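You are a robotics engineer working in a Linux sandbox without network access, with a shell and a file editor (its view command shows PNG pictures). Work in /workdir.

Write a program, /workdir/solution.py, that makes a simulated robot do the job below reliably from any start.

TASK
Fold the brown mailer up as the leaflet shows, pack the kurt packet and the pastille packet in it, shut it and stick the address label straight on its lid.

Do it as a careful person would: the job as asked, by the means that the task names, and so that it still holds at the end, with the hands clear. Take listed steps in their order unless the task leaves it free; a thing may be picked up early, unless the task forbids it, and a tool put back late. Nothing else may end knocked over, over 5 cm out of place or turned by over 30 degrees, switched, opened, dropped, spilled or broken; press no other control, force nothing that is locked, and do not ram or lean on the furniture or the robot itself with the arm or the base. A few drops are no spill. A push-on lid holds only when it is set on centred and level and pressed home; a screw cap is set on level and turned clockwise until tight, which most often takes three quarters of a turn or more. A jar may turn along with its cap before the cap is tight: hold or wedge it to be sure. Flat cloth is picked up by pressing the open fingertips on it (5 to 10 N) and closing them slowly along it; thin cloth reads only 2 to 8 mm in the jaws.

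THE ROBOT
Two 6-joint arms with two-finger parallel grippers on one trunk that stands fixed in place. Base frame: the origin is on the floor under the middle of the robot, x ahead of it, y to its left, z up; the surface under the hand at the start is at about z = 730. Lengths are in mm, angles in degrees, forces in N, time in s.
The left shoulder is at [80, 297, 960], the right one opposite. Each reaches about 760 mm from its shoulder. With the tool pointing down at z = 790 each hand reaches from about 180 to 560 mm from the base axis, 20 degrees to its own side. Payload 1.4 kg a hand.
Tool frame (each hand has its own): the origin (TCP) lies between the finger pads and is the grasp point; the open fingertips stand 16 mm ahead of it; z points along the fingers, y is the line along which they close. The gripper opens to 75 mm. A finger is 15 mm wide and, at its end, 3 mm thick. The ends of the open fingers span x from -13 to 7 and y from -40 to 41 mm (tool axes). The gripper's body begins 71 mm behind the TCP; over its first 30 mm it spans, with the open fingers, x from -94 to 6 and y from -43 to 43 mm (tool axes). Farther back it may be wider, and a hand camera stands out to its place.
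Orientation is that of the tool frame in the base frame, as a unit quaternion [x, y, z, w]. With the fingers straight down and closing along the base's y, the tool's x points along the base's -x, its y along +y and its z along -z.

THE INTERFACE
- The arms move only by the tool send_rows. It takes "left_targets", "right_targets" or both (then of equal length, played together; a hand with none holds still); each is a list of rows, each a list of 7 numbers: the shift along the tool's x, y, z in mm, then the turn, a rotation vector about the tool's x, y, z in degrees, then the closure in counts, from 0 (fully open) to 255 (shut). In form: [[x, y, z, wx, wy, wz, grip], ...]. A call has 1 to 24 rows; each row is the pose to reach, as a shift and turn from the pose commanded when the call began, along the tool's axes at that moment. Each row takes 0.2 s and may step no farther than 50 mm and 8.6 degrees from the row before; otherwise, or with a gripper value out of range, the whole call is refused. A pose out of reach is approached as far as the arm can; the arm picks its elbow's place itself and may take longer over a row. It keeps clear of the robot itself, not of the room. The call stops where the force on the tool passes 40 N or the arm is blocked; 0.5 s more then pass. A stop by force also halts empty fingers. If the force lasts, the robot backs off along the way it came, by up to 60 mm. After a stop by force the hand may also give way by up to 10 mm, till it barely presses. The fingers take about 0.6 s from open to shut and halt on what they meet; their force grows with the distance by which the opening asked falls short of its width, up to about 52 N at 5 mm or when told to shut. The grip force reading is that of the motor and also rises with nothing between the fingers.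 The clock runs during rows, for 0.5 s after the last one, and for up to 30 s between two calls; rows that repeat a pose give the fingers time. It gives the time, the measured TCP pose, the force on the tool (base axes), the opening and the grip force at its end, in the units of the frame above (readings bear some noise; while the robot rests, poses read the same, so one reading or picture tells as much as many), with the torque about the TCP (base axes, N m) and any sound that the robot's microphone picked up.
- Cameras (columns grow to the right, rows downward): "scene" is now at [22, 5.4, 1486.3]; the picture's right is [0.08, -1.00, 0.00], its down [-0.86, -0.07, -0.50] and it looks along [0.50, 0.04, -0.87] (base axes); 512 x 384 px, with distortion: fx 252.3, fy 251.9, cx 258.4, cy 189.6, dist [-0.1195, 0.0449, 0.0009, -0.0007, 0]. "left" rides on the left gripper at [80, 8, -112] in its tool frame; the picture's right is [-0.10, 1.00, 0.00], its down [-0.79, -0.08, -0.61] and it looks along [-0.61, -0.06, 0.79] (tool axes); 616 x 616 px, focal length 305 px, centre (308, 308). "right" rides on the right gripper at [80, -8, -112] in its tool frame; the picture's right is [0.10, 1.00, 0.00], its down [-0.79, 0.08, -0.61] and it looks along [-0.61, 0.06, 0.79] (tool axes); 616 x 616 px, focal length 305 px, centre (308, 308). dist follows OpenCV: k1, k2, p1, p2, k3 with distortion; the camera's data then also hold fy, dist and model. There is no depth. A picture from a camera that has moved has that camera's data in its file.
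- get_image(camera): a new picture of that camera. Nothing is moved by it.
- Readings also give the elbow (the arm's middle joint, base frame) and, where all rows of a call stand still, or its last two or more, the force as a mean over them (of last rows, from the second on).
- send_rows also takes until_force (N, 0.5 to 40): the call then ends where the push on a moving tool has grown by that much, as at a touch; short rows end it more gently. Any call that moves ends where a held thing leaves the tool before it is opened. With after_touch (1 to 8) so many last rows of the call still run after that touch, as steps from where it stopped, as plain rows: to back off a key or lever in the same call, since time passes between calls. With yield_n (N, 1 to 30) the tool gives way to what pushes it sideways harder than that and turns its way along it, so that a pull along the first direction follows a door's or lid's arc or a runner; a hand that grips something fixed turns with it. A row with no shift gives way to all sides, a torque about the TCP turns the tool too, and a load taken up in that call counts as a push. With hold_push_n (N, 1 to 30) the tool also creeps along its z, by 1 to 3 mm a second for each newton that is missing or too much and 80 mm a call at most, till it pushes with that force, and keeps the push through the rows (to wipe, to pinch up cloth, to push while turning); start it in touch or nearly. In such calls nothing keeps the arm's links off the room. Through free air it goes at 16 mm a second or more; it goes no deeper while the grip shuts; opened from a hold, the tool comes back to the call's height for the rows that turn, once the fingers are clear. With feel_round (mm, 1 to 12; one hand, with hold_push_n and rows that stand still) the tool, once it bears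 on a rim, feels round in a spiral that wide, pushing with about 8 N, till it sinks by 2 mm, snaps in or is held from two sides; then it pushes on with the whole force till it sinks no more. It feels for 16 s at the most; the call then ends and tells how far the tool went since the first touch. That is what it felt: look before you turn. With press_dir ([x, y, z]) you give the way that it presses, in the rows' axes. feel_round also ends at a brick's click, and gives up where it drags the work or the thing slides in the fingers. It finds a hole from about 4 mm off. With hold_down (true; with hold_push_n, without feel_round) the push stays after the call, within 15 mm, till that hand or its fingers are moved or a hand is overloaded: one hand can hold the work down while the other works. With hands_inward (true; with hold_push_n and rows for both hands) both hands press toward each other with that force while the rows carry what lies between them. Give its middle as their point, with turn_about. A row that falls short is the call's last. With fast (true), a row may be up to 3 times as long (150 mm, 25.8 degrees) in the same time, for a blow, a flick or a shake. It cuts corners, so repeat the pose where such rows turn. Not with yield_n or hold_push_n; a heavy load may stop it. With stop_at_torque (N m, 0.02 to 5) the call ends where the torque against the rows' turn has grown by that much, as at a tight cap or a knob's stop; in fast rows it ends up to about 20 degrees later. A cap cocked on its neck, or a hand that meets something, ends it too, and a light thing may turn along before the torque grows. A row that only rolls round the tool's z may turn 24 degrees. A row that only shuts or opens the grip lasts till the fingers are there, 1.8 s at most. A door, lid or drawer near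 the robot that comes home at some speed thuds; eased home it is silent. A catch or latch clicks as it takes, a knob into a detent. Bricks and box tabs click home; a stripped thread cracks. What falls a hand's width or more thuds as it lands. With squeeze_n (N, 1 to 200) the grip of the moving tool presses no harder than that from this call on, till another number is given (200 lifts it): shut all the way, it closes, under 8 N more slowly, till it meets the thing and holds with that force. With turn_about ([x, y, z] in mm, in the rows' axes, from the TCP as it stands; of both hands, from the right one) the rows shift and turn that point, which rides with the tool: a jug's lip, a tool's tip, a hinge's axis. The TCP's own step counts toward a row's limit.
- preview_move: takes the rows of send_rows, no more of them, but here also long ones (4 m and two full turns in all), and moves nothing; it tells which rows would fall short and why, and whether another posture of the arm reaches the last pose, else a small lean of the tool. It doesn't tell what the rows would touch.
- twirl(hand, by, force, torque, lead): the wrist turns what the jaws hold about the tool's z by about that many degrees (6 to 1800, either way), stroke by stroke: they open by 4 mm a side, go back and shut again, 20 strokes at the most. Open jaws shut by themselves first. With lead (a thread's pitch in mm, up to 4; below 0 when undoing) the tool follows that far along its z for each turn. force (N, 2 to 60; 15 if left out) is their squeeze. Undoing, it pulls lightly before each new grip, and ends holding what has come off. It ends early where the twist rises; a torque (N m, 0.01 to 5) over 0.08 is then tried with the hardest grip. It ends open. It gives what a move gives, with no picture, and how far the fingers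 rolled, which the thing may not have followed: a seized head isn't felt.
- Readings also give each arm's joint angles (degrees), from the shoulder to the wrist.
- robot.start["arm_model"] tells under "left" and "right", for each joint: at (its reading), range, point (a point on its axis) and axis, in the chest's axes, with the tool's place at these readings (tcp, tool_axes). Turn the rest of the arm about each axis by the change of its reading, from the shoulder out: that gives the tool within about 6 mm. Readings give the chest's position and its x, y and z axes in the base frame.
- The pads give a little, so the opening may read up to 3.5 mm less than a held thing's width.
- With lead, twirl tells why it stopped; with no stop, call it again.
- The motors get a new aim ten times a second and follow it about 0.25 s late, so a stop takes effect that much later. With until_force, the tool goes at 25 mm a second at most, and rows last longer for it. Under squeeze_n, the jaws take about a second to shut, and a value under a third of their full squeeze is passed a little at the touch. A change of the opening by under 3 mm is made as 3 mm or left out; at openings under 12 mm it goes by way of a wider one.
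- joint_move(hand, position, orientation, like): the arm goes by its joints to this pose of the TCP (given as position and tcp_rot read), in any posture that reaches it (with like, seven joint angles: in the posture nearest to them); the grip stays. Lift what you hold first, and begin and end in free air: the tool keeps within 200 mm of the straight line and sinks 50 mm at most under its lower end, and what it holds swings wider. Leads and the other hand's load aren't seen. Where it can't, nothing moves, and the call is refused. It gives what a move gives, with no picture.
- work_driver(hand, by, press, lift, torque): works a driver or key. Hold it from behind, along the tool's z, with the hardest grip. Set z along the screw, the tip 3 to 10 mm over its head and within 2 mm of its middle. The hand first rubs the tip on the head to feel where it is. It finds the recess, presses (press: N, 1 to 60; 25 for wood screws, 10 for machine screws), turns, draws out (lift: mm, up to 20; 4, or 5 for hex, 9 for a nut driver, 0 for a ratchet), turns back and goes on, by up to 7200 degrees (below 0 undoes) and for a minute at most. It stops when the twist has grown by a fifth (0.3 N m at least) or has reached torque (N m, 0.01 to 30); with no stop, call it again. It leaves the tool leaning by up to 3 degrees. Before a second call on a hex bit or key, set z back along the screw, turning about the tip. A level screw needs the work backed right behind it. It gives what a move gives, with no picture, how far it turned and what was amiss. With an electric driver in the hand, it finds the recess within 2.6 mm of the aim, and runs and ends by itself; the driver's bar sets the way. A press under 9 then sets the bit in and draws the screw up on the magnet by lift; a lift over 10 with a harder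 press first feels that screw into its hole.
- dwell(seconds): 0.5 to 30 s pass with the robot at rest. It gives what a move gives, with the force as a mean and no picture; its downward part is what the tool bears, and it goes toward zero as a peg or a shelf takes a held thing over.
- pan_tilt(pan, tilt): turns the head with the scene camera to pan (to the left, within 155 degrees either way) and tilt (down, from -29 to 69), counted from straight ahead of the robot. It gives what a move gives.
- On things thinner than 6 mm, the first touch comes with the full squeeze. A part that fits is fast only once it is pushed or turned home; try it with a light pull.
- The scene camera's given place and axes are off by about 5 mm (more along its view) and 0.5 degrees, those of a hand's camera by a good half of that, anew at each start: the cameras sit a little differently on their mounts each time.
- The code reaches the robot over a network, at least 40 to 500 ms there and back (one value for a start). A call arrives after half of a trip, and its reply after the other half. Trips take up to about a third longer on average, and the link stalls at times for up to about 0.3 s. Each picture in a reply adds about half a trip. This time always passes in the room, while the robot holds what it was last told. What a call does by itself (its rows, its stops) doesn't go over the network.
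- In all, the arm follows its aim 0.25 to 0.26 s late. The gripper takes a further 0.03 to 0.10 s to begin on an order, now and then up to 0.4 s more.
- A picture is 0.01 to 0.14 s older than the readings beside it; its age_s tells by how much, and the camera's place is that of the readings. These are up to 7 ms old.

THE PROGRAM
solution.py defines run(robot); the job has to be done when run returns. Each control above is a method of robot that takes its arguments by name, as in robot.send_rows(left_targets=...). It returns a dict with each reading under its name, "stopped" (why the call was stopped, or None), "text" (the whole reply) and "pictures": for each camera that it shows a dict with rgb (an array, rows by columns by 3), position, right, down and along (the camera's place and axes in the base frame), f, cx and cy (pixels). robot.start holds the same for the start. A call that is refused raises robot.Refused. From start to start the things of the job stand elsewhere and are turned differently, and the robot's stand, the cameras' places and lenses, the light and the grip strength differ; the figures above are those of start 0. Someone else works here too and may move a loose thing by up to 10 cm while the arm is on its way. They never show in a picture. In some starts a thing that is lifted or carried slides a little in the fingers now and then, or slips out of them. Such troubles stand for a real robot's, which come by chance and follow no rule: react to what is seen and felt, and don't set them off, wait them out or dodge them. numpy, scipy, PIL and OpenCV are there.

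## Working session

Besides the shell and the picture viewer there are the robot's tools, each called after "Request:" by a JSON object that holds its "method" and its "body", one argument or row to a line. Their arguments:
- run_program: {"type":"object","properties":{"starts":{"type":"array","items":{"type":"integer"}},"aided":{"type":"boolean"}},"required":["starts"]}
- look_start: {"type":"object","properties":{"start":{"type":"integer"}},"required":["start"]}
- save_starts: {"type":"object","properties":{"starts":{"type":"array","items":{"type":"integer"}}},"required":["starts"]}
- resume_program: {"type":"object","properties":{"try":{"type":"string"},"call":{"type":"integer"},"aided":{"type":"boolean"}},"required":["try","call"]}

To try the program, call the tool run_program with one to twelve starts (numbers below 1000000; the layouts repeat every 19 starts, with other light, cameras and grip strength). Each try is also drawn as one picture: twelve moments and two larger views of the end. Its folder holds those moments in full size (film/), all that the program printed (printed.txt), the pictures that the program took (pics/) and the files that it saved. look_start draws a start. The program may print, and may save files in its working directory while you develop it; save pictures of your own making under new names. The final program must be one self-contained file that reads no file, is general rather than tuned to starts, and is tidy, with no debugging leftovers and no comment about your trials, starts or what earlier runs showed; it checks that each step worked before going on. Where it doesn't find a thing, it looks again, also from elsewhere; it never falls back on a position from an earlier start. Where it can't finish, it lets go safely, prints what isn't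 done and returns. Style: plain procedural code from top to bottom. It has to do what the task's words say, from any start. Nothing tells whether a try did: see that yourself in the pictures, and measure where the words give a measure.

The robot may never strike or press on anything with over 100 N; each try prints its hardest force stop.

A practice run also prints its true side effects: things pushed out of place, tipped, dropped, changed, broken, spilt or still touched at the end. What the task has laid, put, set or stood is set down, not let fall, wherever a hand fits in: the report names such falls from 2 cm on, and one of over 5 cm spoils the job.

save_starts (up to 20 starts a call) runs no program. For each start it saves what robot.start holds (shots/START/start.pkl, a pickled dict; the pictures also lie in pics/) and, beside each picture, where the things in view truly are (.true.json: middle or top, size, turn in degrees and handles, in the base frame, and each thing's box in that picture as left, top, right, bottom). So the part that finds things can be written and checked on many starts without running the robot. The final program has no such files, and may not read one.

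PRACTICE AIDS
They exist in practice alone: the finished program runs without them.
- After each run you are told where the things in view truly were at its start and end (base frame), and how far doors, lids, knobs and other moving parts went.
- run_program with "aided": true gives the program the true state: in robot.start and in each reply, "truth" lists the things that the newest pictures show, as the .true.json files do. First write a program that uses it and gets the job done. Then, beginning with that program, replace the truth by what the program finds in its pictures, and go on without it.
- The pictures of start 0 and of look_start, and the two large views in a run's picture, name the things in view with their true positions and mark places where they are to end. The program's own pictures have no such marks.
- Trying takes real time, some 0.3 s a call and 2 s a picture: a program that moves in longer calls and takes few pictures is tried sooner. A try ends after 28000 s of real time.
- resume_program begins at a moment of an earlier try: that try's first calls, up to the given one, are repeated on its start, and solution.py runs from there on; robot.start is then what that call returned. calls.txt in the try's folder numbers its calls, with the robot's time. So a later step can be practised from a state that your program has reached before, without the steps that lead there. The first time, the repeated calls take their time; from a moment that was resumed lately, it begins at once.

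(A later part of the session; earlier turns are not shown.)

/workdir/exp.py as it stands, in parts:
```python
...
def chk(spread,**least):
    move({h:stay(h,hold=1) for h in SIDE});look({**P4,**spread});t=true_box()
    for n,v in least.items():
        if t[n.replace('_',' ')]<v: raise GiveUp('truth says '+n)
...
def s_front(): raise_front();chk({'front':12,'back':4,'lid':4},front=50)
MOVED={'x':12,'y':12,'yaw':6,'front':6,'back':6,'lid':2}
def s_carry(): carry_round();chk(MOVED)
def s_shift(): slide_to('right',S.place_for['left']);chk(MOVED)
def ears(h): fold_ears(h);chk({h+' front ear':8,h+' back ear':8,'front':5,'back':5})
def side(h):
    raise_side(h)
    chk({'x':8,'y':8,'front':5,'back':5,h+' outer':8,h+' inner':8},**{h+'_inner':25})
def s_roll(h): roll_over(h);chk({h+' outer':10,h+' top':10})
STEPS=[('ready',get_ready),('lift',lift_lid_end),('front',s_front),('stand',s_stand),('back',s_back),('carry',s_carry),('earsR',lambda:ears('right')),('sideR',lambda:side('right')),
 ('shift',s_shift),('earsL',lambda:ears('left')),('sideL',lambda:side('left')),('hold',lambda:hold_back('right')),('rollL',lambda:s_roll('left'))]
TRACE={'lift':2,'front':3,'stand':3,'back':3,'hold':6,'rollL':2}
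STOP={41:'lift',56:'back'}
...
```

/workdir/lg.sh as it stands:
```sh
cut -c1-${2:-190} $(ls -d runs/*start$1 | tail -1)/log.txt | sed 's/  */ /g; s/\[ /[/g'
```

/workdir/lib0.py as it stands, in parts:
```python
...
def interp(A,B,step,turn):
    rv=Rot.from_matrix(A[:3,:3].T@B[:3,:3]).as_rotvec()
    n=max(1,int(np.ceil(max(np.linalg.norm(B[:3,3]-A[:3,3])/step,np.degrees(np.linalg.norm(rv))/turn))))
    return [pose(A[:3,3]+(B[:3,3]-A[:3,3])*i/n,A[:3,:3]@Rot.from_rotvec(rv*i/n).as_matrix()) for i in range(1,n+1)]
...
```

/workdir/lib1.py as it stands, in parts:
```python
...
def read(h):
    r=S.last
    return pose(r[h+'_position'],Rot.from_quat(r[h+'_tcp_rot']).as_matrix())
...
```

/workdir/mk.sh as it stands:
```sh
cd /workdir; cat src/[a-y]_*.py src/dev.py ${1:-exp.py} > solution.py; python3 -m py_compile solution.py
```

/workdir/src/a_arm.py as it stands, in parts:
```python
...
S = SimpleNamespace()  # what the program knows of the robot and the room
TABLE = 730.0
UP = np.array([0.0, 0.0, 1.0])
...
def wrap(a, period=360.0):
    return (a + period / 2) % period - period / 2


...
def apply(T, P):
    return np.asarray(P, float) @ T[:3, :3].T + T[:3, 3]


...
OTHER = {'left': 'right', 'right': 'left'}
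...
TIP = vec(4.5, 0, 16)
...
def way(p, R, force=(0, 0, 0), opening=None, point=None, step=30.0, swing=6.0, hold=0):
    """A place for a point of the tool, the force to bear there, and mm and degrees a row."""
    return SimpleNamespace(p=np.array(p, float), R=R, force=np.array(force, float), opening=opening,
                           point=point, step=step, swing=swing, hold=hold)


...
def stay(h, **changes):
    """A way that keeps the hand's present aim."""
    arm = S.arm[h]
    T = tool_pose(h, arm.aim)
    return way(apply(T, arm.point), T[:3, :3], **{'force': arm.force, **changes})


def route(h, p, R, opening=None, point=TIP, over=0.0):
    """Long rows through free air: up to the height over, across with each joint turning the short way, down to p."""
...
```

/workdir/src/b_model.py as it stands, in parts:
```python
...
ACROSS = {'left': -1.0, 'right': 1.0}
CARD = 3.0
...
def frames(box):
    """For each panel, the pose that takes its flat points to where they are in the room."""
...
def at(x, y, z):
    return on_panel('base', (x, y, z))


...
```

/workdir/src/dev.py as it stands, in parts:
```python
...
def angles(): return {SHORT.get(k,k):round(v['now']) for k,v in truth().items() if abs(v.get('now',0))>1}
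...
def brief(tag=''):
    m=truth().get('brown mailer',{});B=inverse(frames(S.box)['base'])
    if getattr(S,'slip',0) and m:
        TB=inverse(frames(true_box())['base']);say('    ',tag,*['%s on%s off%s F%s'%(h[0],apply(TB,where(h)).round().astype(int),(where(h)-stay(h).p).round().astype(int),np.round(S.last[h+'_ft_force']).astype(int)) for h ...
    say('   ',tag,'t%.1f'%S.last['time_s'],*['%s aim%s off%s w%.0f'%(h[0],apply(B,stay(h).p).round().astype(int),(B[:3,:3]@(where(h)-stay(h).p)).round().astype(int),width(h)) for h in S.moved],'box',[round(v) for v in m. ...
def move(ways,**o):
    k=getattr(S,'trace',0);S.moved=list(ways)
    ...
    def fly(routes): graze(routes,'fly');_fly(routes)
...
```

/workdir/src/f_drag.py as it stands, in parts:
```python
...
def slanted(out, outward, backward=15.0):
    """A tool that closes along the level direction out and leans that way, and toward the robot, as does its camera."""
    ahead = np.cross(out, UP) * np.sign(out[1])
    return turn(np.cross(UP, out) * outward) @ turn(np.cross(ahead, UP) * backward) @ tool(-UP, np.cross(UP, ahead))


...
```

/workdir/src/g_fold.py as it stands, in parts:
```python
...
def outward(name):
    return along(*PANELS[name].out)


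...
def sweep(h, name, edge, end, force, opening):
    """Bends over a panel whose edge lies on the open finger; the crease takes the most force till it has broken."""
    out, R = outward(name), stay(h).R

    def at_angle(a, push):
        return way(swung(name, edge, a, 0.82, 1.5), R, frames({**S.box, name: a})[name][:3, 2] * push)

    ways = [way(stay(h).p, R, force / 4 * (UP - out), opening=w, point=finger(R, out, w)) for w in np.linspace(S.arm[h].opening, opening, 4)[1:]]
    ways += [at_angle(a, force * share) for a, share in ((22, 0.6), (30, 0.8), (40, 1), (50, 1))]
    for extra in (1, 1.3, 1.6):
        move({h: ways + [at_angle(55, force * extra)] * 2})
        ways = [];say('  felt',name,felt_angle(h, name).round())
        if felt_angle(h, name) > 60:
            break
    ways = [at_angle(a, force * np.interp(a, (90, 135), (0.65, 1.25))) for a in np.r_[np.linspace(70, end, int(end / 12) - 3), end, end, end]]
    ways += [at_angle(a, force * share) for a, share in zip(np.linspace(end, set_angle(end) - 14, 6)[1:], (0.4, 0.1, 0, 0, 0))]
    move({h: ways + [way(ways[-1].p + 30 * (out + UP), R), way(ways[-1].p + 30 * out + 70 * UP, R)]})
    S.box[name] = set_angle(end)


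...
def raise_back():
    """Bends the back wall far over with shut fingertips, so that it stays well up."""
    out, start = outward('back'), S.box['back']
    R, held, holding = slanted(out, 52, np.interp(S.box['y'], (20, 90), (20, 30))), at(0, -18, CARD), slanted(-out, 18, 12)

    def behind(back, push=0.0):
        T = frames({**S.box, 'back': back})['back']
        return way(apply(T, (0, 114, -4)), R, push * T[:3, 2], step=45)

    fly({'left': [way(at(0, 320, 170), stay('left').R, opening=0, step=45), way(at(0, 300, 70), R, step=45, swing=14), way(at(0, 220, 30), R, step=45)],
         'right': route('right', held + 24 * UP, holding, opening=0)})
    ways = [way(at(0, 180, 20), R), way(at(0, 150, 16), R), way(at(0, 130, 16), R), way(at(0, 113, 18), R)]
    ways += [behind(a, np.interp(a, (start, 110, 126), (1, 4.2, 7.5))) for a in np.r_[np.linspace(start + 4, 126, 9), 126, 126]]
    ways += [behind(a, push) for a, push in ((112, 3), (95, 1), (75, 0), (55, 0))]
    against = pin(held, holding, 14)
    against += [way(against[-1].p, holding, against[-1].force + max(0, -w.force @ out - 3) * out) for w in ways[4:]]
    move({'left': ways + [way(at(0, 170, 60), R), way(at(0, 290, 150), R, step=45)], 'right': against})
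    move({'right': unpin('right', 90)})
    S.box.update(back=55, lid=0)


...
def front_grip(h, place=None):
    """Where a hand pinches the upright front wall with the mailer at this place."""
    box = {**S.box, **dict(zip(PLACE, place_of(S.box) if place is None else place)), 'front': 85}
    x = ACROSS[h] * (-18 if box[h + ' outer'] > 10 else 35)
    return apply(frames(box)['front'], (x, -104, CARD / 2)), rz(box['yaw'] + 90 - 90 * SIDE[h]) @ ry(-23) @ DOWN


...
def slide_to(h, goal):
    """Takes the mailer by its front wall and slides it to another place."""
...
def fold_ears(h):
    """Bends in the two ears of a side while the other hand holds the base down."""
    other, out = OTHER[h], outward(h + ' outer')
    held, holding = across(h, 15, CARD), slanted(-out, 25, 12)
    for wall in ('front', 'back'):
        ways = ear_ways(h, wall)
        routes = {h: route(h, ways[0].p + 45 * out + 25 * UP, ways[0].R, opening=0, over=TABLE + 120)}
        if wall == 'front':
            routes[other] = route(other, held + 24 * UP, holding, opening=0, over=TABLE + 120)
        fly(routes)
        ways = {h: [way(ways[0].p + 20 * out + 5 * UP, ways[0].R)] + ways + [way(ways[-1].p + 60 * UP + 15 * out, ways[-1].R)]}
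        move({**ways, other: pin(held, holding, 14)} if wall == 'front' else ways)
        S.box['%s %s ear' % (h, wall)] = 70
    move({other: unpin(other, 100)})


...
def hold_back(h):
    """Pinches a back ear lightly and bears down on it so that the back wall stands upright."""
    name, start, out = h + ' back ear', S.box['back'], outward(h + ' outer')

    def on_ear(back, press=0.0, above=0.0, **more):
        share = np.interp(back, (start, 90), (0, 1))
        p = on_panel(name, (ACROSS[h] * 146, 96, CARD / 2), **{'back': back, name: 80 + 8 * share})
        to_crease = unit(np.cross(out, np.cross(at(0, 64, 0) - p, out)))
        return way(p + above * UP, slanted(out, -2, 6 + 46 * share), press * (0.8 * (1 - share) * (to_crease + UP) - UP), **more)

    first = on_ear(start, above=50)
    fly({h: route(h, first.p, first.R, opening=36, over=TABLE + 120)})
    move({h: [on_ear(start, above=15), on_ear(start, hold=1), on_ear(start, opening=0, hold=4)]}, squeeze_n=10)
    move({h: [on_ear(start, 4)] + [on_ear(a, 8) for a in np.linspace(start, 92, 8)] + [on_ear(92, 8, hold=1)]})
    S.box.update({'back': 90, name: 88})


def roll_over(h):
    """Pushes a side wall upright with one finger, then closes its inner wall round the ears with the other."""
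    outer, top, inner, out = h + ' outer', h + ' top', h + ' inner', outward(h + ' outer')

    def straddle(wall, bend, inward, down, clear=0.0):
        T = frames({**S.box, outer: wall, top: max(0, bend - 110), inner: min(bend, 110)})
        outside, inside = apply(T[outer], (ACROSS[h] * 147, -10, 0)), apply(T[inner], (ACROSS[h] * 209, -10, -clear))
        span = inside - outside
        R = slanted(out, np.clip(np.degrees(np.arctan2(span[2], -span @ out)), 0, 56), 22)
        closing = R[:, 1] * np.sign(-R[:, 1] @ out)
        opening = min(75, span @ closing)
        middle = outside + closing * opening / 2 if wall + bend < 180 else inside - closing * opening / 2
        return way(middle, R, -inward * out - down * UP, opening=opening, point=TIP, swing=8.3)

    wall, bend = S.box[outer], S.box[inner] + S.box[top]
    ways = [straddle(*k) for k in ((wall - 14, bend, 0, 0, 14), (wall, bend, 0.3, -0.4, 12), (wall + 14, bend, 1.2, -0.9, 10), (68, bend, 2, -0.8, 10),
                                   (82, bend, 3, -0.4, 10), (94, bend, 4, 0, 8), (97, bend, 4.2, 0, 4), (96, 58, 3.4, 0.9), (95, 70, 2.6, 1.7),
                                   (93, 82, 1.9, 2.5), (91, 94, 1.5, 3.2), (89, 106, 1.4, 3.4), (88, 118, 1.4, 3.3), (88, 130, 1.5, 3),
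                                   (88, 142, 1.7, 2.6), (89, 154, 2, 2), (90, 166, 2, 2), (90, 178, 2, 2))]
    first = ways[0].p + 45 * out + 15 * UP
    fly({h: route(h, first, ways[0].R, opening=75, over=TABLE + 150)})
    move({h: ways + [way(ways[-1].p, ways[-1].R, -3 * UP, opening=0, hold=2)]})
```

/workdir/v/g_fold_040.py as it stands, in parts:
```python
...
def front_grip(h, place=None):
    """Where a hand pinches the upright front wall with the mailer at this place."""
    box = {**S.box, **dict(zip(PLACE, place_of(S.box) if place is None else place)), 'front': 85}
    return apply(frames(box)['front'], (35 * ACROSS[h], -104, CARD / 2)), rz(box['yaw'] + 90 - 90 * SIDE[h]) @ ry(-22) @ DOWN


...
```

```bash
cd /workdir; sh lg.sh 24 210 | sed 's/aim//g; s/ row99//' | tail -22;  sh lg.sh 56 130 | sed 's/aim//g; s/ row[0-9]*//; s/box \[[^]]*\] [-0-9.]*//' 
```

```text
RESTORED /workdir/ck/24_238.9.pkl 238.9
 t243.7 r [-18 -67 41] off[-3 6 7] w3 box [437, 24, 732] -90.0 {F87, feL71, feR67, beL70, B36, oR12, beR66}
 t244.9 r [-18 -59 83] off[-3 3 1] w3 box [437, 24, 750] -90.0 {F72, feL71, feR68, beL70, oR24, B36, beR66}
 t246.2 l [-213 -10 12] off[-2 -2 -2] w75 box [436, 18, 750] -90.0 {F74, oL2, feL71, feR68, beL70, oR25, B36, beR66}
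 TEXT 250.2 ['left hand out of reach, approached as far as the arm can: row 17 (row 17: the arm would meet the other arm; short by 5.0 mm and 3.0 degrees)']
 t250.2 l [-213 -10 12] off[12 -2 23] w2 r [-18 -59 83] off[-1 -6 -37] w3 box [434, 18, 731] -91.0 {iL83, F89, tL15, feL71, beL70, feR66, B37, oR9, beR66}
GAVE UP short
RESTORED /workdir/ck/56_93.5.pkl 93.5
 t97.9 l [0 215 9] off[-1 0 2] w0  {lid4, tuck1, B11}
 t99.2 l [0 215 6] off[0 0 -2] w0  {lid4, tuck1, B11}
 t100.6 r [30 -106 9] off[2 1 3] w75  {lid4, tuck1, B11}
 t101.8 l [0 215 18] off[-1 0 -1] w0  {lid4, tuck1, B11}
 t104.2 l [30 8 60] off[-1 -6 4] w0  {B11, lid4}
 t105.6 l [30 8 9] off[-4 -5 5] w0  {F1, B11, lid4}
 t106.8 l [30 8 6] off[-2 -5 0] w0  {F17, B11, lid4}
 t108.1 r [30 -106 9] off[3 0 1] w26  {F21, B11, lid5}
 t109.3 r [30 -104 33] off[3 7 3] w26  {F44, B11, lid5}
 t110.5 r [30 -95 42] off[2 7 2] w26  {F59, B11, lid5}
 felt front 61.0
 t111.7 r [30 -66 53] off[2 -1 -2] w26  {F87, B11, lid5}
 t112.9 r [30 -40 46] off[1 2 -1] w26  {F124, B11, lid5}
 t114.2 r [30 -26 35] off[1 -2 2] w25  {F139, B11, feR-8, feL-8, lid5}
 t115.4 r [30 -36 45] off[1 1 -2] w26  {F129, B11, lid5}
 t116.6 r [30 -77 51] off[0 -1 -2] w25  {F76, B11, lid5}
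 t118.2 r [30 -119 116] off[8 1 5] w25  {F71, B11, lid5}
 t119.5 l [30 8 18] off[-9 -2 -7] w0  {B10, F71, lid5}
 t120.5 l [30 8 96] off[11 -8 11] w0  {F71, B10, lid5}
 t121.5 l [30 8 96] off[5 -5 10] w0 r [30 -119 116] off[4 0 5] w25  {F71, B10, lid5}
 LOOK 5 t122 share 0.76 x 409±0.5(406) y -6±0.3(-7) yaw -7±0.1(-8) front 85±0.5(71) back 2±0.7(10) lid 1±0.9(5)
CHECKPOINT front 121.5
 t126.9 l [-5 274 13] off[3 -3 33] w59 r [0 10 6] off[-5 -2 1] w0  {tuck1, F71, B10, li
 t128.1 l [-5 274 13] off[9 -1 25] w2 r [0 10 6] off[-5 -1 2] w0  {tuck12, F71, B5, lid
 t128.9 l [-5 274 13] off[9 -1 25] w2 r [0 10 6] off[-5 -1 2] w0  {tuck11, F71, B5, lid
 t130.2 l [-5 266 57] off[7 0 13] w2  {F71, B14, lid6}
 t131.4 l [-5 236 122] off[7 -1 6] w2  {tuck-6, F71, B30, lid10}
 t132.6 l [-5 185 173] off[5 -2 3] w2  {tuck-8, B47, F71, lid15}
 t133.8 l [-5 116 205] off[6 -5 3] w2  {tuck-10, B68, F71, lid15}
 t135.0 l [-5 45 211] off[7 -6 1] w2  {tuck-10, B88, F71, lid15}
 t136.7 l [-5 159 189] off[5 7 0] w2  {B56, F71, lid9}
 t138.6 l [-5 200 162] off[2 3 -2] w60  {F71, B37, lid8}
 t140.0 l [-5 246 215] off[9 4 2] w60  {F71, B36}
 t141.2 r [0 10 18] off[-6 -1 -7] w0  {F71, B36}
 t142.2 r [0 10 66] off[6 8 7] w0  {F71, B36, lid8}
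 t143.3 l [-5 246 215] off[1 2 1] w60 r [0 10 66] off[2 4 6] w0  {F71, B36, lid8}
 LOOK 6 t143 share 0.66 x 408±0.4(405) y -4±0.3(-5) yaw -7±0.1(-7) back 34±0.7(36) lid 10±1.3(8) tuck -1±1.4(-0)
CHECKPOINT stand 143.3
 TEXT 147.9 ['the left forearm leant on something, up to 7 N']
 t147.9 l [0 130 16] off[2 6 6] w0 r [0 -18 5] off[-3 -5 2] w0  {F71, lid11, B35}
 TEXT 149.1 ['the left forearm leant on something, up to 10 N']
 t149.1 l [0 101 36] off[-3 -5 3] w0 r [0 -18 5] off[-3 -5 2] w0  {B52, F71, lid11}
 t150.3 l [0 76 50] off[-3 -1 0] w0 r [0 -18 5] off[-2 -5 2] w0  {B79, F71, lid8}
 t151.6 l [0 48 49] off[-3 5 -4] w0 r [0 -18 5] off[-4 -4 2] w0  {B106, F71}
 t152.8 l [0 39 45] off[4 11 -7] w0 r [0 -18 5] off[-4 -3 2] w0  {B113, F71, lid-9}
 t154.0 l [0 82 48] off[4 5 -3] w0 r [0 -18 5] off[-3 -5 2] w0  {B66, F71}
 t156.2 l [0 290 150] off[12 7 4] w0 r [0 -18 5] off[-3 -5 2] w0  {F71, B50}
 t157.4 r [0 -18 17] off[-2 -6 -6] w0  {F71, B50}
 t158.4 r [0 -18 95] off[14 7 12] w0  {F71, B50}
 t159.5 l [0 290 150] off[2 3 2] w0 r [0 -18 95] off[7 1 10] w0  {F71, B50}
 LOOK 7 t160 share 0.63 x 407±0.4(405) y -4±0.4(-6) yaw -7±0.1(-7) back 51±0.6(50) lid -2±1.0(-1) tuck -1±1.0(-1)
CHECKPOINT back 159.5
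```

```bash
cd /workdir; python3 - <<'EOF'
p='/workdir/src/g_fold.py';s=open(p).read()
s=s.replace('''    x = ACROSS[h] * (-18 if box[h + ' outer'] > 10 else 35)
    return apply(frames(box)['front'], (x, -104, CARD / 2))''','''    return apply(frames(box)['front'], (35 * ACROSS[h], -104, CARD / 2))''')
s=s.replace('''    ways = []
    for a, push in ((-30, 0), (-18, 0), (0, 0.3), (12, 1.2), *((a, 2) for a in range(24, 61, 12)), *((a, 1.5) for a in range(72, 133, 12)),
                    (137, 2), (137, 2), (115, 0), (90, 0), (60, 0)):''','''    ways, end = [], 137 if name == 'left front ear' else 168
    for a, push in ((-30, 0), (-18, 0), (0, 0.3), (12, 1.2), *((a, 2) for a in range(24, 61, 12)), *((a, 1.5) for a in range(72, end, 13)),
                    (end, 2.2), (end, 2.2), (end - 22, 0.5), (end - 47, 0), (end - 72, 0), (end - 95, 0)):''')
s=s.replace("S.box['%s %s ear' % (h, wall)] = 70","S.box['%s %s ear' % (h, wall)] = 70 if (h, wall) == ('left', 'front') else 86")
s=s.replace("name: 80 + 8 * share}","name: 88}")
s=s.replace('''    def behind(back, push=0.0):
        T = frames({**S.box, 'back': back})['back']
        return way(apply(T, (0, 114, -4)), R, push * T[:3, 2], step=45)
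''','''    def behind(back, push=0.0):
        T = frames({**S.box, 'back': back})['back']
        return way(apply(T, (0, 114, -4)), slanted(out, np.interp(back, (55, 90), (63, 52)), backward), push * T[:3, 2], step=45)
''')
s=s.replace("    R, held, holding = slanted(out, 52, np.interp(S.box['y'], (20, 90), (20, 30))), at(0, -18, CARD), slanted(-out, 18, 12)","    backward = np.interp(S.box['y'], (-10, 90), (20, 36))\n    R, held, holding = slanted(out, 63, backward), at(0, -18, CARD), slanted(-out, 18, 12)")
open(p,'w').write(s)
p='/workdir/exp.py';s=open(p).read()
s=s.replace("'hold':6,","'earsR':12,'hold':6,")
s=s.replace("def ears(h): fold_ears(h);chk({h+' front ear':8,h+' back ear':8,'front':5,'back':5})","def ears(h): fold_ears(h);S.box.update(front=59,back=36);chk({})")
s=s.replace("chk({'x':8,'y':8,'front':5,'back':5,h+' outer':8,h+' inner':8},","chk({'x':8,'y':8},")
s=s.replace("MOVED={'x':12,'y':12,'yaw':6,'front':6,'back':6,'lid':2}","MOVED={'x':12,'y':12,'yaw':6,'front':3,'back':5}")
s=s.replace("def s_shift(): slide_to('right',S.place_for['left']);chk(MOVED)","def s_shift(): slide_to('right',S.place_for['left']);S.box.update(front=70,lid=0);chk(MOVED)")
open(p,'w').write(s)
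EOF
sh mk.sh; N=60 python3 v/mock.py 24 150.9 | uniq | head -12
```

```text
GRAZE ---- done earsR 172.3
GRAZE ---- done sideR 204.1
GRAZE ---- done shift 217.5
GRAZE ---- done earsL 238.1
GRAZE ---- done sideL 273.4
GRAZE ---- done hold 284.0
  GRAZE move t289 left -4 row 1 ball 6 left inner
  GRAZE move t290 left -8 row 2 ball 6 left inner
  GRAZE move t292 left -4 row 0 ball 6 left inner
GRAZE ---- done rollL 300.3
mock ok: 150 s, 67 calls, 18 pictures
```

Request:
{"method": "resume_program", "body": {
  "try": "runs/041_start24",
  "call": 90,
  "aided": true
}}

```text
start 24: the program ran to its end; ended at 300 s after 85 calls; force stops 0; side effects: kp box right back ear is still touched; kp box left inner is still touched; kp box right front ear is still touched; picture: runs/045_start24/film.png
truly, at the start (base frame, mm): brown mailer middle [429.0, 91.0, 731.0], turned -55.0 degrees; kurt packet middle [376.0, 366.0, 740.0], turned 24.0 degrees; brown mailer inside top [432.0, 94.0, 733.0], turned -55.0 degrees; pastille packet middle [571.0, 498.0, 739.0], turned 169.0 degrees; address label middle [495.0, -280.0, 805.0], turned -128.0 degrees; brown mailer left inner wall middle [314.0, 254.0, 731.0], turned to 0.0 degrees (shut 90.0, open 0.0); brown mailer left wall top middle [334.0, 226.0, 731.0], turned to 0.0 degrees (shut 90.0, open 0.0); brown mailer left outer wall middle [354.0, 198.0, 731.0], turned to 0.0 degrees (shut 90.0, open 0.0); brown mailer left front ear middle [280.0, 138.0, 731.0], turned to -0.0 degrees (shut 90.0, open 0.0); brown mailer front wall middle [351.0, 37.0, 731.0], turned to 0.0 degrees (shut 90.0, open 0.0); brown mailer left back ear middle [434.0, 247.0, 731.0], turned to 0.0 degrees (shut 90.0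, open 0.0); brown mailer right front ear middle [423.0, -64.0, 731.0], turned to -0.0 degrees (shut 90.0, open 0.0); brown mailer left lid wing middle [521.0, 292.0, 731.0], turned to 0.0 degrees (shut 90.0, open 0.0); brown mailer back wall middle [507.0, 147.0, 731.0], turned to -0.0 degrees (shut 90.0, open 0.0); brown mailer right outer wall middle [503.0, -15.0, 731.0], turned to 0.0 degrees (shut 90.0, open 0.0); brown mailer right wall top middle [524.0, -43.0, 731.0], turned to 0.0 degrees (shut 90.0, open 0.0)
truly, at the end (base frame, mm): brown mailer middle [431.0, -12.0, 731.0], turned -91.0 degrees; kurt packet middle [346.0, 416.0, 740.0], turned 22.0 degrees; brown mailer inside top [435.0, -12.0, 733.0], turned -91.0 degrees; brown mailer left inner wall middle [433.0, 150.0, 762.0], turned to 101.1 degrees (shut 90.0, open 0.0); brown mailer right front ear middle [390.0, -103.0, 766.0], turned to 97.4 degrees (shut 90.0, open 0.0); brown mailer right outer wall middle [430.0, -137.0, 749.0], turned to 32.7 degrees (shut 90.0, open 0.0); brown mailer left wall top middle [433.0, 153.0, 731.0], turned to -0.2 degrees (shut 90.0, open 0.0); brown mailer left outer wall middle [432.0, 118.0, 731.0], turned to -0.1 degrees (shut 90.0, open 0.0); brown mailer left front ear middle [388.0, 99.0, 765.0], turned to 57.2 degrees (shut 90.0, open 0.0); brown mailer right wall top middle [430.0, -166.0, 768.0], turned to 2.1 degrees (shut 90.0, open 0.0); brown mailer left back ear middle [470.0, 84.0, 764.0], turned to 86.4 degrees (shut 90.0, open 0.0); brown mailer right inner wall middle [430.0, -173.0, 800.0], turned to 47.5 degrees (shut 90.0, open 0.0); brown mailer back wall middle [498.0, -13.0, 763.0], turned to 84.6 degrees (shut 90.0, open 0.0);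 brown mailer right lid wing middle [504.0, -123.0, 858.0], turned to 0.3 degrees (shut 90.0, open 0.0); brown mailer front wall middle [363.0, -11.0, 762.0], turned to 81.4 degrees (shut 90.0, open 0.0); brown mailer left lid wing middle [506.0, 98.0, 858.0], turned to 0.2 degrees (shut 90.0, open 0.0)
truly, parts that move: brown mailer left inner wall turns from 90 (shut) to 0 (open) degrees: 0 at the start, 0 to 117.5 on the way, 101.1 at the end; brown mailer left wall top turns from 90 (shut) to 0 (open) degrees: 0 at the start, -0.2 to 15.3 on the way, -0.2 at the end; brown mailer left outer wall turns from 90 (shut) to 0 (open) degrees: 0 at the start, -0.2 to 90.6 on the way, -0.1 at the end; brown mailer left front ear turns from 90 (shut) to 0 (open) degrees: -0 at the start, -0.6 to 90.9 on the way, 57.2 at the end; brown mailer front wall turns from 90 (shut) to 0 (open) degrees: 0 at the start, 0 to 91.3 on the way, 81.4 at the end; brown mailer left back ear turns from 90 (shut) to 0 (open) degrees: 0 at the start, 0 to 92.4 on the way, 86.4 at the end; brown mailer right front ear turns from 90 (shut) to 0 (open) degrees: -0 at the start, -0.6 to 103.3 on the way, 97.4 at the end; brown mailer left lid wing turns from 90 (shut) to 0 (open) degrees: 0 at the start, 0 to 0.2 on the way, 0.2 at the end
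```

```bash
cd /workdir; sh lg.sh 24 210 | sed 's/aim//g; s/ row[0-9]*//; s/box \[[^]]*\] [-0-9.]*//' | awk '/CHECKPOINT earsR/{f=1} /CHECKPOINT sideL/{f=0} !f || /LOOK|CHECK|TEXT|GAVE/'
```

```text
RESTORED /workdir/ck/24_150.9.pkl 150.9
 t156.3 r [93 -35 46] off[-9 6 9] w0 l [15 -10 6] off[-3 -5 -3] w0  {feR103, F66, B42}
 t159.7 r [129 -37 104] off[-2 2 0] w0 l [15 -10 6] off[-3 -6 -3] w0  {F54, feR87, B42}
 t165.4 r [92 50 57] off[-5 -6 -4] w0  {beR100, F54, feR87, B39, lid1}
 t169.0 r [130 51 114] off[-3 4 2] w0  {F54, beR83, feR87, B32}
 t170.6 l [15 -10 106] off[5 16 11] w0  {beR83, F54, feR87, B32, lid1}
 t171.6 l [15 -10 106] off[1 5 9] w0 r [130 51 114] off[-1 1 2] w0  {beR83, F54, feR87, B32, lid1}
 LOOK 8 t172 share 0.72 x 439±0.2(441) y 123±0.2(117) yaw -90±0.1(-90)
CHECKPOINT earsR 171.6
 LOOK 9 t202 share 0.77 x 436±0.2(440) y 124±0.2(121) yaw -89±0.1(-90)
CHECKPOINT sideR 202.4
 LOOK 10 t216 share 0.84 x 428±0.2(432) y 25±0.2(20) yaw -89±0.1(-90) front 69±0.2(69) back 40±0.2(40)
CHECKPOINT shift 215.7
 LOOK 11 t236 share 0.76 x 427±0.3(432) y 26±0.2(20) yaw -90±0.1(-90)
CHECKPOINT earsL 235.9
 LOOK 12 t270 share 0.67 x 424±0.1(430) y 22±0.3(20) yaw -90±0.1(-91)
CHECKPOINT sideL 270.2
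 t277.1 r [97 60 62] off[-1 2 -2] w3  {beR91, oR33, iR48, tR2, B37, feR86, feL73, lid1, F70, iL43}
 t278.1 r [97 60 62] off[-1 2 -2] w3  {beR91, oR33, iR48, tR2, B37, feR86, feL73, lid1, F70, iL43}
 t280.6 r [97 29 50] off[-2 4 2] w3  {beR91, oR33, iR48, tR2, feR86, B64, lid1, feL73, F70, iL43}
 t282.6 r [97 12 32] off[-3 4 7] w3  {beR91, oR33, feR87, tR2, iR48, B84, F70, lid2, feL73, iL43}
CHECKPOINT hold 282.6
 t286.9 l [-130 -10 41] off[-14 6 -1] w28  {iL76, beR97, tL8, oR33, feR93, tR2, iR48, feL73, beL86}
 t287.9 l [-103 -10 68] off[-4 5 9] w52  {iL38, tL4, beR99, oR33, feR95, oL48, tR2, feL73, iR48, beL86}
 t288.9 l [-79 -10 76] off[11 2 23] w61  {iL31, beR99, tL3, oR33, feR95, tR2, oL84, feL87, iR48, beL88}
 t290.0 l [-75 -10 70] off[18 3 28] w58  {iL30, beR99, tL4, oR33, feR95, tR2, oL91, feL91, iR48, beL92}
 t291.3 l [-76 -10 63] off[25 3 31] w52  {iL41, beR99, tL7, oR33, feR95, tR2, oL90, iR48, feL90, beL90}
 t292.3 l [-80 -10 56] off[35 4 31] w45  {iL53, beR99, tL8, oR33, feR94, tR2, oL89, iR48, feL89, beL90}
 t293.5 l [-83 -10 47] off[11 5 20] w37  {iL93, beR99, tL15, oR33, feR94, feL76, oL55, tR2, beL87, iR48}
 t294.4 l [-88 -10 34] off[-11 7 17] w26  {iL101, beR99, oR33, feL59, tL15, feR94, oL26, beL87, tR2, iR48}
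 t295.9 l [-94 -10 26] off[-19 3 5] w12  {iL118, beR101, feL57, feR97, oR33, tL4, beL86, tR2, iR48, B85}
 t297.4 l [-94 -10 26] off[-34 3 9] w2  {iL101, beR102, feR97, oR33, feL57, tR2, beL86, iR48, B85}
 t298.2 l [-94 -10 26] off[-35 3 9] w2  {iL101, beR102, feR97, oR33, feL57, tR2, beL86, iR48, B85}
 t299.2 l [-94 -10 26] off[-35 3 9] w2 r [97 12 32] off[14 8 6] w4  {iL101, beR102, feR97, oR33, feL57, tR2, beL86, iR48, B85}
 LOOK 13 t299 share 0.49 x 424±0.3(431) y -2±0.7(-12) yaw -91±0.3(-91) left outer 35±1.6(-0) left top 13±1.7(-0)
CHECKPOINT rollL 299.2
```

```bash
cd /workdir; python3 - <<'EOF'
p='/workdir/src/g_fold.py';s=open(p).read()
def sub(a,b,new):
    global s
    i=s.index(a);j=s.index(b,i) if b else len(s);s=s[:i]+new+s[j:]
s=s.replace("[on_ear(92, 8, hold=1)]})\n    S.box.update({'back': 90, name: 88})","[on_ear(92, 10, hold=1)]})\n    move({h: stay(h, hold=1)}, squeeze_n=200)\n    S.box.update({'back': 87, name: 90})")
sub('def roll_over(h):',None,'''def roll_over(h):
    """Pushes a side wall upright with one finger, then closes its inner wall round the ears with the other."""
    other, outer, top, inner, out = OTHER[h], h + ' outer', h + ' top', h + ' inner', outward(h + ' outer')

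    def straddle(wall, bend, inward, down, clear=0.0):
        T = frames({**S.box, outer: wall, top: max(0, bend - 110), inner: min(bend, 110)})
        outside, inside = apply(T[outer], (ACROSS[h] * 147, -10, 0)), apply(T[inner], (ACROSS[h] * 209, -10, -clear))
        span = inside - outside
        R = slanted(out, np.clip(np.degrees(np.arctan2(span[2], -span @ out)), 0, 56), 22)
        closing = R[:, 1] * np.sign(-R[:, 1] @ out)
        opening = span @ closing if wall > 80 else 56
        return way(inside - closing * opening / 2, R, -inward * out - down * UP, opening=opening, point=TIP, swing=8.3)

    wall, bend = S.box[outer], S.box[inner] + S.box[top]
    ways = [straddle(*k) for k in ((wall, bend, 0, 0, 14), (wall, bend, 0.2, 0), (52, 56, 0.9, 0.3), (64, 62, 1.1, 0.8), (75, 64, 1.3, 1), (85, 62, 2.2, 0.9),
                                   (93, 58, 2.9, 0.9), (96, 60, 3.2, 1.1), (95, 70, 2.6, 1.7), (93, 82, 1.9, 2.5), (91, 94, 1.5, 3.2),
                                   (89, 106, 1.4, 3.4), (88, 118, 1.4, 3.3), (88, 130, 1.5, 3), (88, 142, 1.7, 2.6), (89, 154, 2, 2),
                                   (90, 166, 2, 2), (90, 178, 2, 2))]
    fly({h: route(h, ways[0].p + 15 * out + 10 * UP, ways[0].R, opening=56, over=TABLE + 150)})
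    ways += [way(ways[-1].p, ways[-1].R, -3 * UP, opening=0, hold=2)]
    move({h: ways, other: [stay(other, force=S.arm[other].force - 0.8 * (w.force @ out) * out) for w in ways]})
''')
open(p,'w').write(s)
p='/workdir/src/dev.py';s=open(p).read()
s=s.replace("""str(angles()).replace("'",'').replace(': ',''))
def move""","""' '.join('%s%d'%(k,v) for k,v in sorted(angles().items()) if not getattr(S,'only',None) or re.search(S.only,k)))
def move""")
s=s.replace("for h in S.moved],'box',[round(v) for v in m.get('centre',[0,0,0])],m.get('yaw'),","for h in S.moved],'box',apply(B,m.get('centre',[0,0,0])).round().astype(int),'%.0f'%wrap(m.get('yaw',0)-S.box['yaw']),")
open(p,'w').write(s)
p='/workdir/exp.py';s=open(p).read()
s=s.replace("def s_roll(h): roll_over(h)","def s_roll(h): S.only='^[FB]|'+h[0].upper();roll_over(h)")
open(p,'w').write(s)
EOF
sh mk.sh; N=60 python3 v/mock.py 24 270.2 | uniq | head -12; grep " 270.2 " runs/045_start24/calls.txt
```

```text
GRAZE ---- done hold 281.4
  GRAZE move t286 left 3 row 1 ball 6 left inner
  GRAZE move t287 left -7 row 1 ball 6 left inner
  GRAZE move t288 left -3 row 0 ball 6 left inner
GRAZE ---- done rollL 297.1
mock ok: 27 s, 19 calls, 3 pictures
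151 270.2 s send_rows
```

Request:
{"method": "resume_program", "body": {
  "try": "runs/045_start24",
  "call": 151,
  "aided": true
}}

```text
start 24: the program ran to its end; ended at 298 s after 22 calls; force stops 0; side effects: kp box right front ear is still touched; kp box right back ear is still touched; kp box left side is still touched; kp box left roll is still touched; kp box left inner is still touched; picture: runs/046_start24/film.png
truly, at the start (base frame, mm): brown mailer middle [429.0, 91.0, 731.0], turned -55.0 degrees; kurt packet middle [376.0, 366.0, 740.0], turned 24.0 degrees; brown mailer inside top [432.0, 94.0, 733.0], turned -55.0 degrees; pastille packet middle [571.0, 498.0, 739.0], turned 169.0 degrees; address label middle [495.0, -280.0, 805.0], turned -128.0 degrees; brown mailer left inner wall middle [314.0, 254.0, 731.0], turned to 0.0 degrees (shut 90.0, open 0.0); brown mailer left wall top middle [334.0, 226.0, 731.0], turned to 0.0 degrees (shut 90.0, open 0.0); brown mailer left outer wall middle [354.0, 198.0, 731.0], turned to 0.0 degrees (shut 90.0, open 0.0); brown mailer left front ear middle [280.0, 138.0, 731.0], turned to -0.0 degrees (shut 90.0, open 0.0); brown mailer front wall middle [351.0, 37.0, 731.0], turned to 0.0 degrees (shut 90.0, open 0.0); brown mailer left back ear middle [434.0, 247.0, 731.0], turned to 0.0 degrees (shut 90.0, open 0.0); brown mailer right front ear middle [423.0, -64.0, 731.0], turned to -0.0 degrees (shut 90.0, open 0.0); brown mailer left lid wing middle [521.0, 292.0, 731.0], turned to 0.0 degrees (shut 90.0, open 0.0); brown mailer back wall middle [507.0, 147.0, 731.0], turned to -0.0 degrees (shut 90.0, open 0.0); brown mailer right outer wall middle [503.0,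 -15.0, 731.0], turned to 0.0 degrees (shut 90.0, open 0.0); brown mailer right wall top middle [524.0, -43.0, 731.0], turned to 0.0 degrees (shut 90.0, open 0.0)
truly, at the end (base frame, mm): brown mailer middle [428.0, 14.0, 731.0], turned -90.0 degrees; kurt packet middle [346.0, 416.0, 740.0], turned 22.0 degrees; brown mailer inside top [432.0, 14.0, 733.0], turned -90.0 degrees; address label middle [495.0, -280.0, 805.0], turned -128.0 degrees; brown mailer left wall top middle [428.0, 112.0, 798.0], turned to 5.9 degrees (shut 90.0, open 0.0); brown mailer left inner wall middle [428.0, 84.0, 786.0], turned to 112.5 degrees (shut 90.0, open 0.0); brown mailer right back ear middle [466.0, -80.0, 764.0], turned to 91.7 degrees (shut 90.0, open 0.0); brown mailer left outer wall middle [428.0, 112.0, 763.0], turned to 90.1 degrees (shut 90.0, open 0.0); brown mailer right outer wall middle [428.0, -111.0, 749.0], turned to 32.8 degrees (shut 90.0, open 0.0); brown mailer left front ear middle [382.0, 109.0, 769.0], turned to 89.8 degrees (shut 90.0, open 0.0); brown mailer right front ear middle [382.0, -82.0, 769.0], turned to 88.4 degrees (shut 90.0, open 0.0); brown mailer right wall top middle [428.0, -140.0, 768.0], turned to 2.1 degrees (shut 90.0, open 0.0); brown mailer right inner wall middle [428.0, -147.0, 800.0], turned to 47.6 degrees (shut 90.0, open 0.0); brown mailer right lid wing middle [502.0, -97.0, 858.0], turned to 0.3 degrees (shut 90.0, open 0.0); brown mailer left lid wing middle [502.0, 125.0, 858.0], turned to 0.2 degrees (shut 90.0, open 0.0); brown mailer back wall middle [495.0, 14.0, 763.0], turned to 84.6 degrees (shut 90.0, open 0.0)
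truly, parts that move: brown mailer left inner wall turns from 90 (shut) to 0 (open) degrees: 0 at the start, 0 to 112.5 on the way, 112.5 at the end; brown mailer left wall top turns from 90 (shut) to 0 (open) degrees: 0 at the start, 0 to 14.7 on the way, 5.9 at the end; brown mailer left outer wall turns from 90 (shut) to 0 (open) degrees: 0 at the start, -0.2 to 91.3 on the way, 90.1 at the end; brown mailer left front ear turns from 90 (shut) to 0 (open) degrees: -0 at the start, -0.6 to 93.2 on the way, 89.8 at the end; brown mailer front wall turns from 90 (shut) to 0 (open) degrees: 0 at the start, 0 to 91.3 on the way, 70.9 at the end; brown mailer left back ear turns from 90 (shut) to 0 (open) degrees: 0 at the start, 0 to 103.4 on the way, 89.7 at the end; brown mailer right front ear turns from 90 (shut) to 0 (open) degrees: -0 at the start, -0.6 to 103.3 on the way, 88.4 at the end; brown mailer left lid wing turns from 90 (shut) to 0 (open) degrees: 0 at the start, 0 to 0.2 on the way, 0.2 at the end
```

```bash
cd /workdir; sh lg.sh 24 210 | sed 's/aim//g; s/ row[0-9]*//'
```

```text
RESTORED /workdir/ck/24_270.2.pkl 270.2
 t276.4 r [97 60 62] off[-1 3 -2] w3 box [9 2 2] 1 B37 F70 beR92 feL73 feR86 iL43 iR48 lid1 oR33 tR2
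 t277.3 r [97 60 62] off[-1 3 -2] w3 box [9 2 2] 1 B37 F70 beR92 feL73 feR86 iL43 iR48 lid1 oR33 tR2
 t279.9 r [97 29 50] off[-2 4 2] w3 box [8 4 2] -0 B64 F70 beR92 feL73 feR86 iL43 iR48 lid1 oR33 tR2
 t281.9 r [97 12 32] off[-3 4 6] w3 box [8 3 1] -0 B85 F71 beR91 feL73 feR88 iL43 iR48 lid2 oR33 tR2
 t282.9 r [97 12 32] off[-3 4 6] w2 box [8 3 1] -0 B85 F71 beR92 feL73 feR88 iL43 iR48 lid2 oR33 tR2
CHECKPOINT hold 282.9
 t286.2 l [-173 -10 62] off[2 -3 2] w56 r [97 12 32] off[-3 4 6] w2 box [8 3 1] -0 beL86 feL73 iL48 oL36 tL6
 t287.2 l [-122 -10 75] off[3 -7 -2] w56 r [97 12 32] off[-3 4 6] w2 box [8 3 1] -0 beL86 feL81 iL54 oL68 tL7
 t288.2 l [-87 -10 72] off[4 -8 -2] w56 r [97 12 32] off[-4 4 6] w2 box [8 3 1] -0 beL89 feL88 iL58 oL87 tL7
 t289.2 l [-74 -10 70] off[-1 -7 -2] w56 r [97 12 32] off[-4 4 6] w2 box [8 3 1] -0 beL102 feL93 iL65 oL91 tL9
 t290.4 l [-76 -10 63] off[2 -7 -3] w50 r [97 12 32] off[-4 4 6] w2 box [8 4 1] -0 beL103 feL93 iL81 oL91 tL12
 t291.3 l [-80 -10 56] off[5 -7 -2] w43 r [97 12 32] off[-3 4 6] w2 box [8 4 1] -0 beL93 feL92 iL94 oL91 tL15
 t292.6 l [-83 -10 47] off[6 -6 8] w38 r [97 12 32] off[-3 5 6] w2 box [8 4 1] -0 beL97 feL92 iL103 oL91 tL10
 t293.6 l [-88 -10 34] off[9 -6 20] w35 r [97 12 32] off[-3 5 6] w2 box [8 4 1] -0 beL94 feL91 iL107 oL91 tL8
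 t295.1 l [-94 -10 26] off[13 -5 27] w31 r [97 12 32] off[-3 5 6] w2 box [8 4 1] -0 beL90 feL90 iL110 oL90 tL6
 t296.0 l [-94 -10 26] off[11 -5 27] w30 r [97 12 32] off[-3 5 7] w2 box [8 4 1] -0 beL90 feL90 iL111 oL90 tL6
 t296.8 l [-94 -10 26] off[11 -5 27] w29 r [97 12 32] off[-3 4 6] w2 box [8 4 1] -0 beL90 feL90 iL112 oL90 tL6
 t297.8 l [-94 -10 26] off[11 -5 27] w29 r [97 12 32] off[-3 4 6] w2 box [8 4 1] -0 beL90 feL90 iL112 oL90 tL6
 LOOK 13 t298 share 0.64 x 421±0.2(428) y 18±0.3(14) yaw -90±0.2(-90) left outer 88±0.4(90) left top 3±2.1(6)
CHECKPOINT rollL 297.8
```

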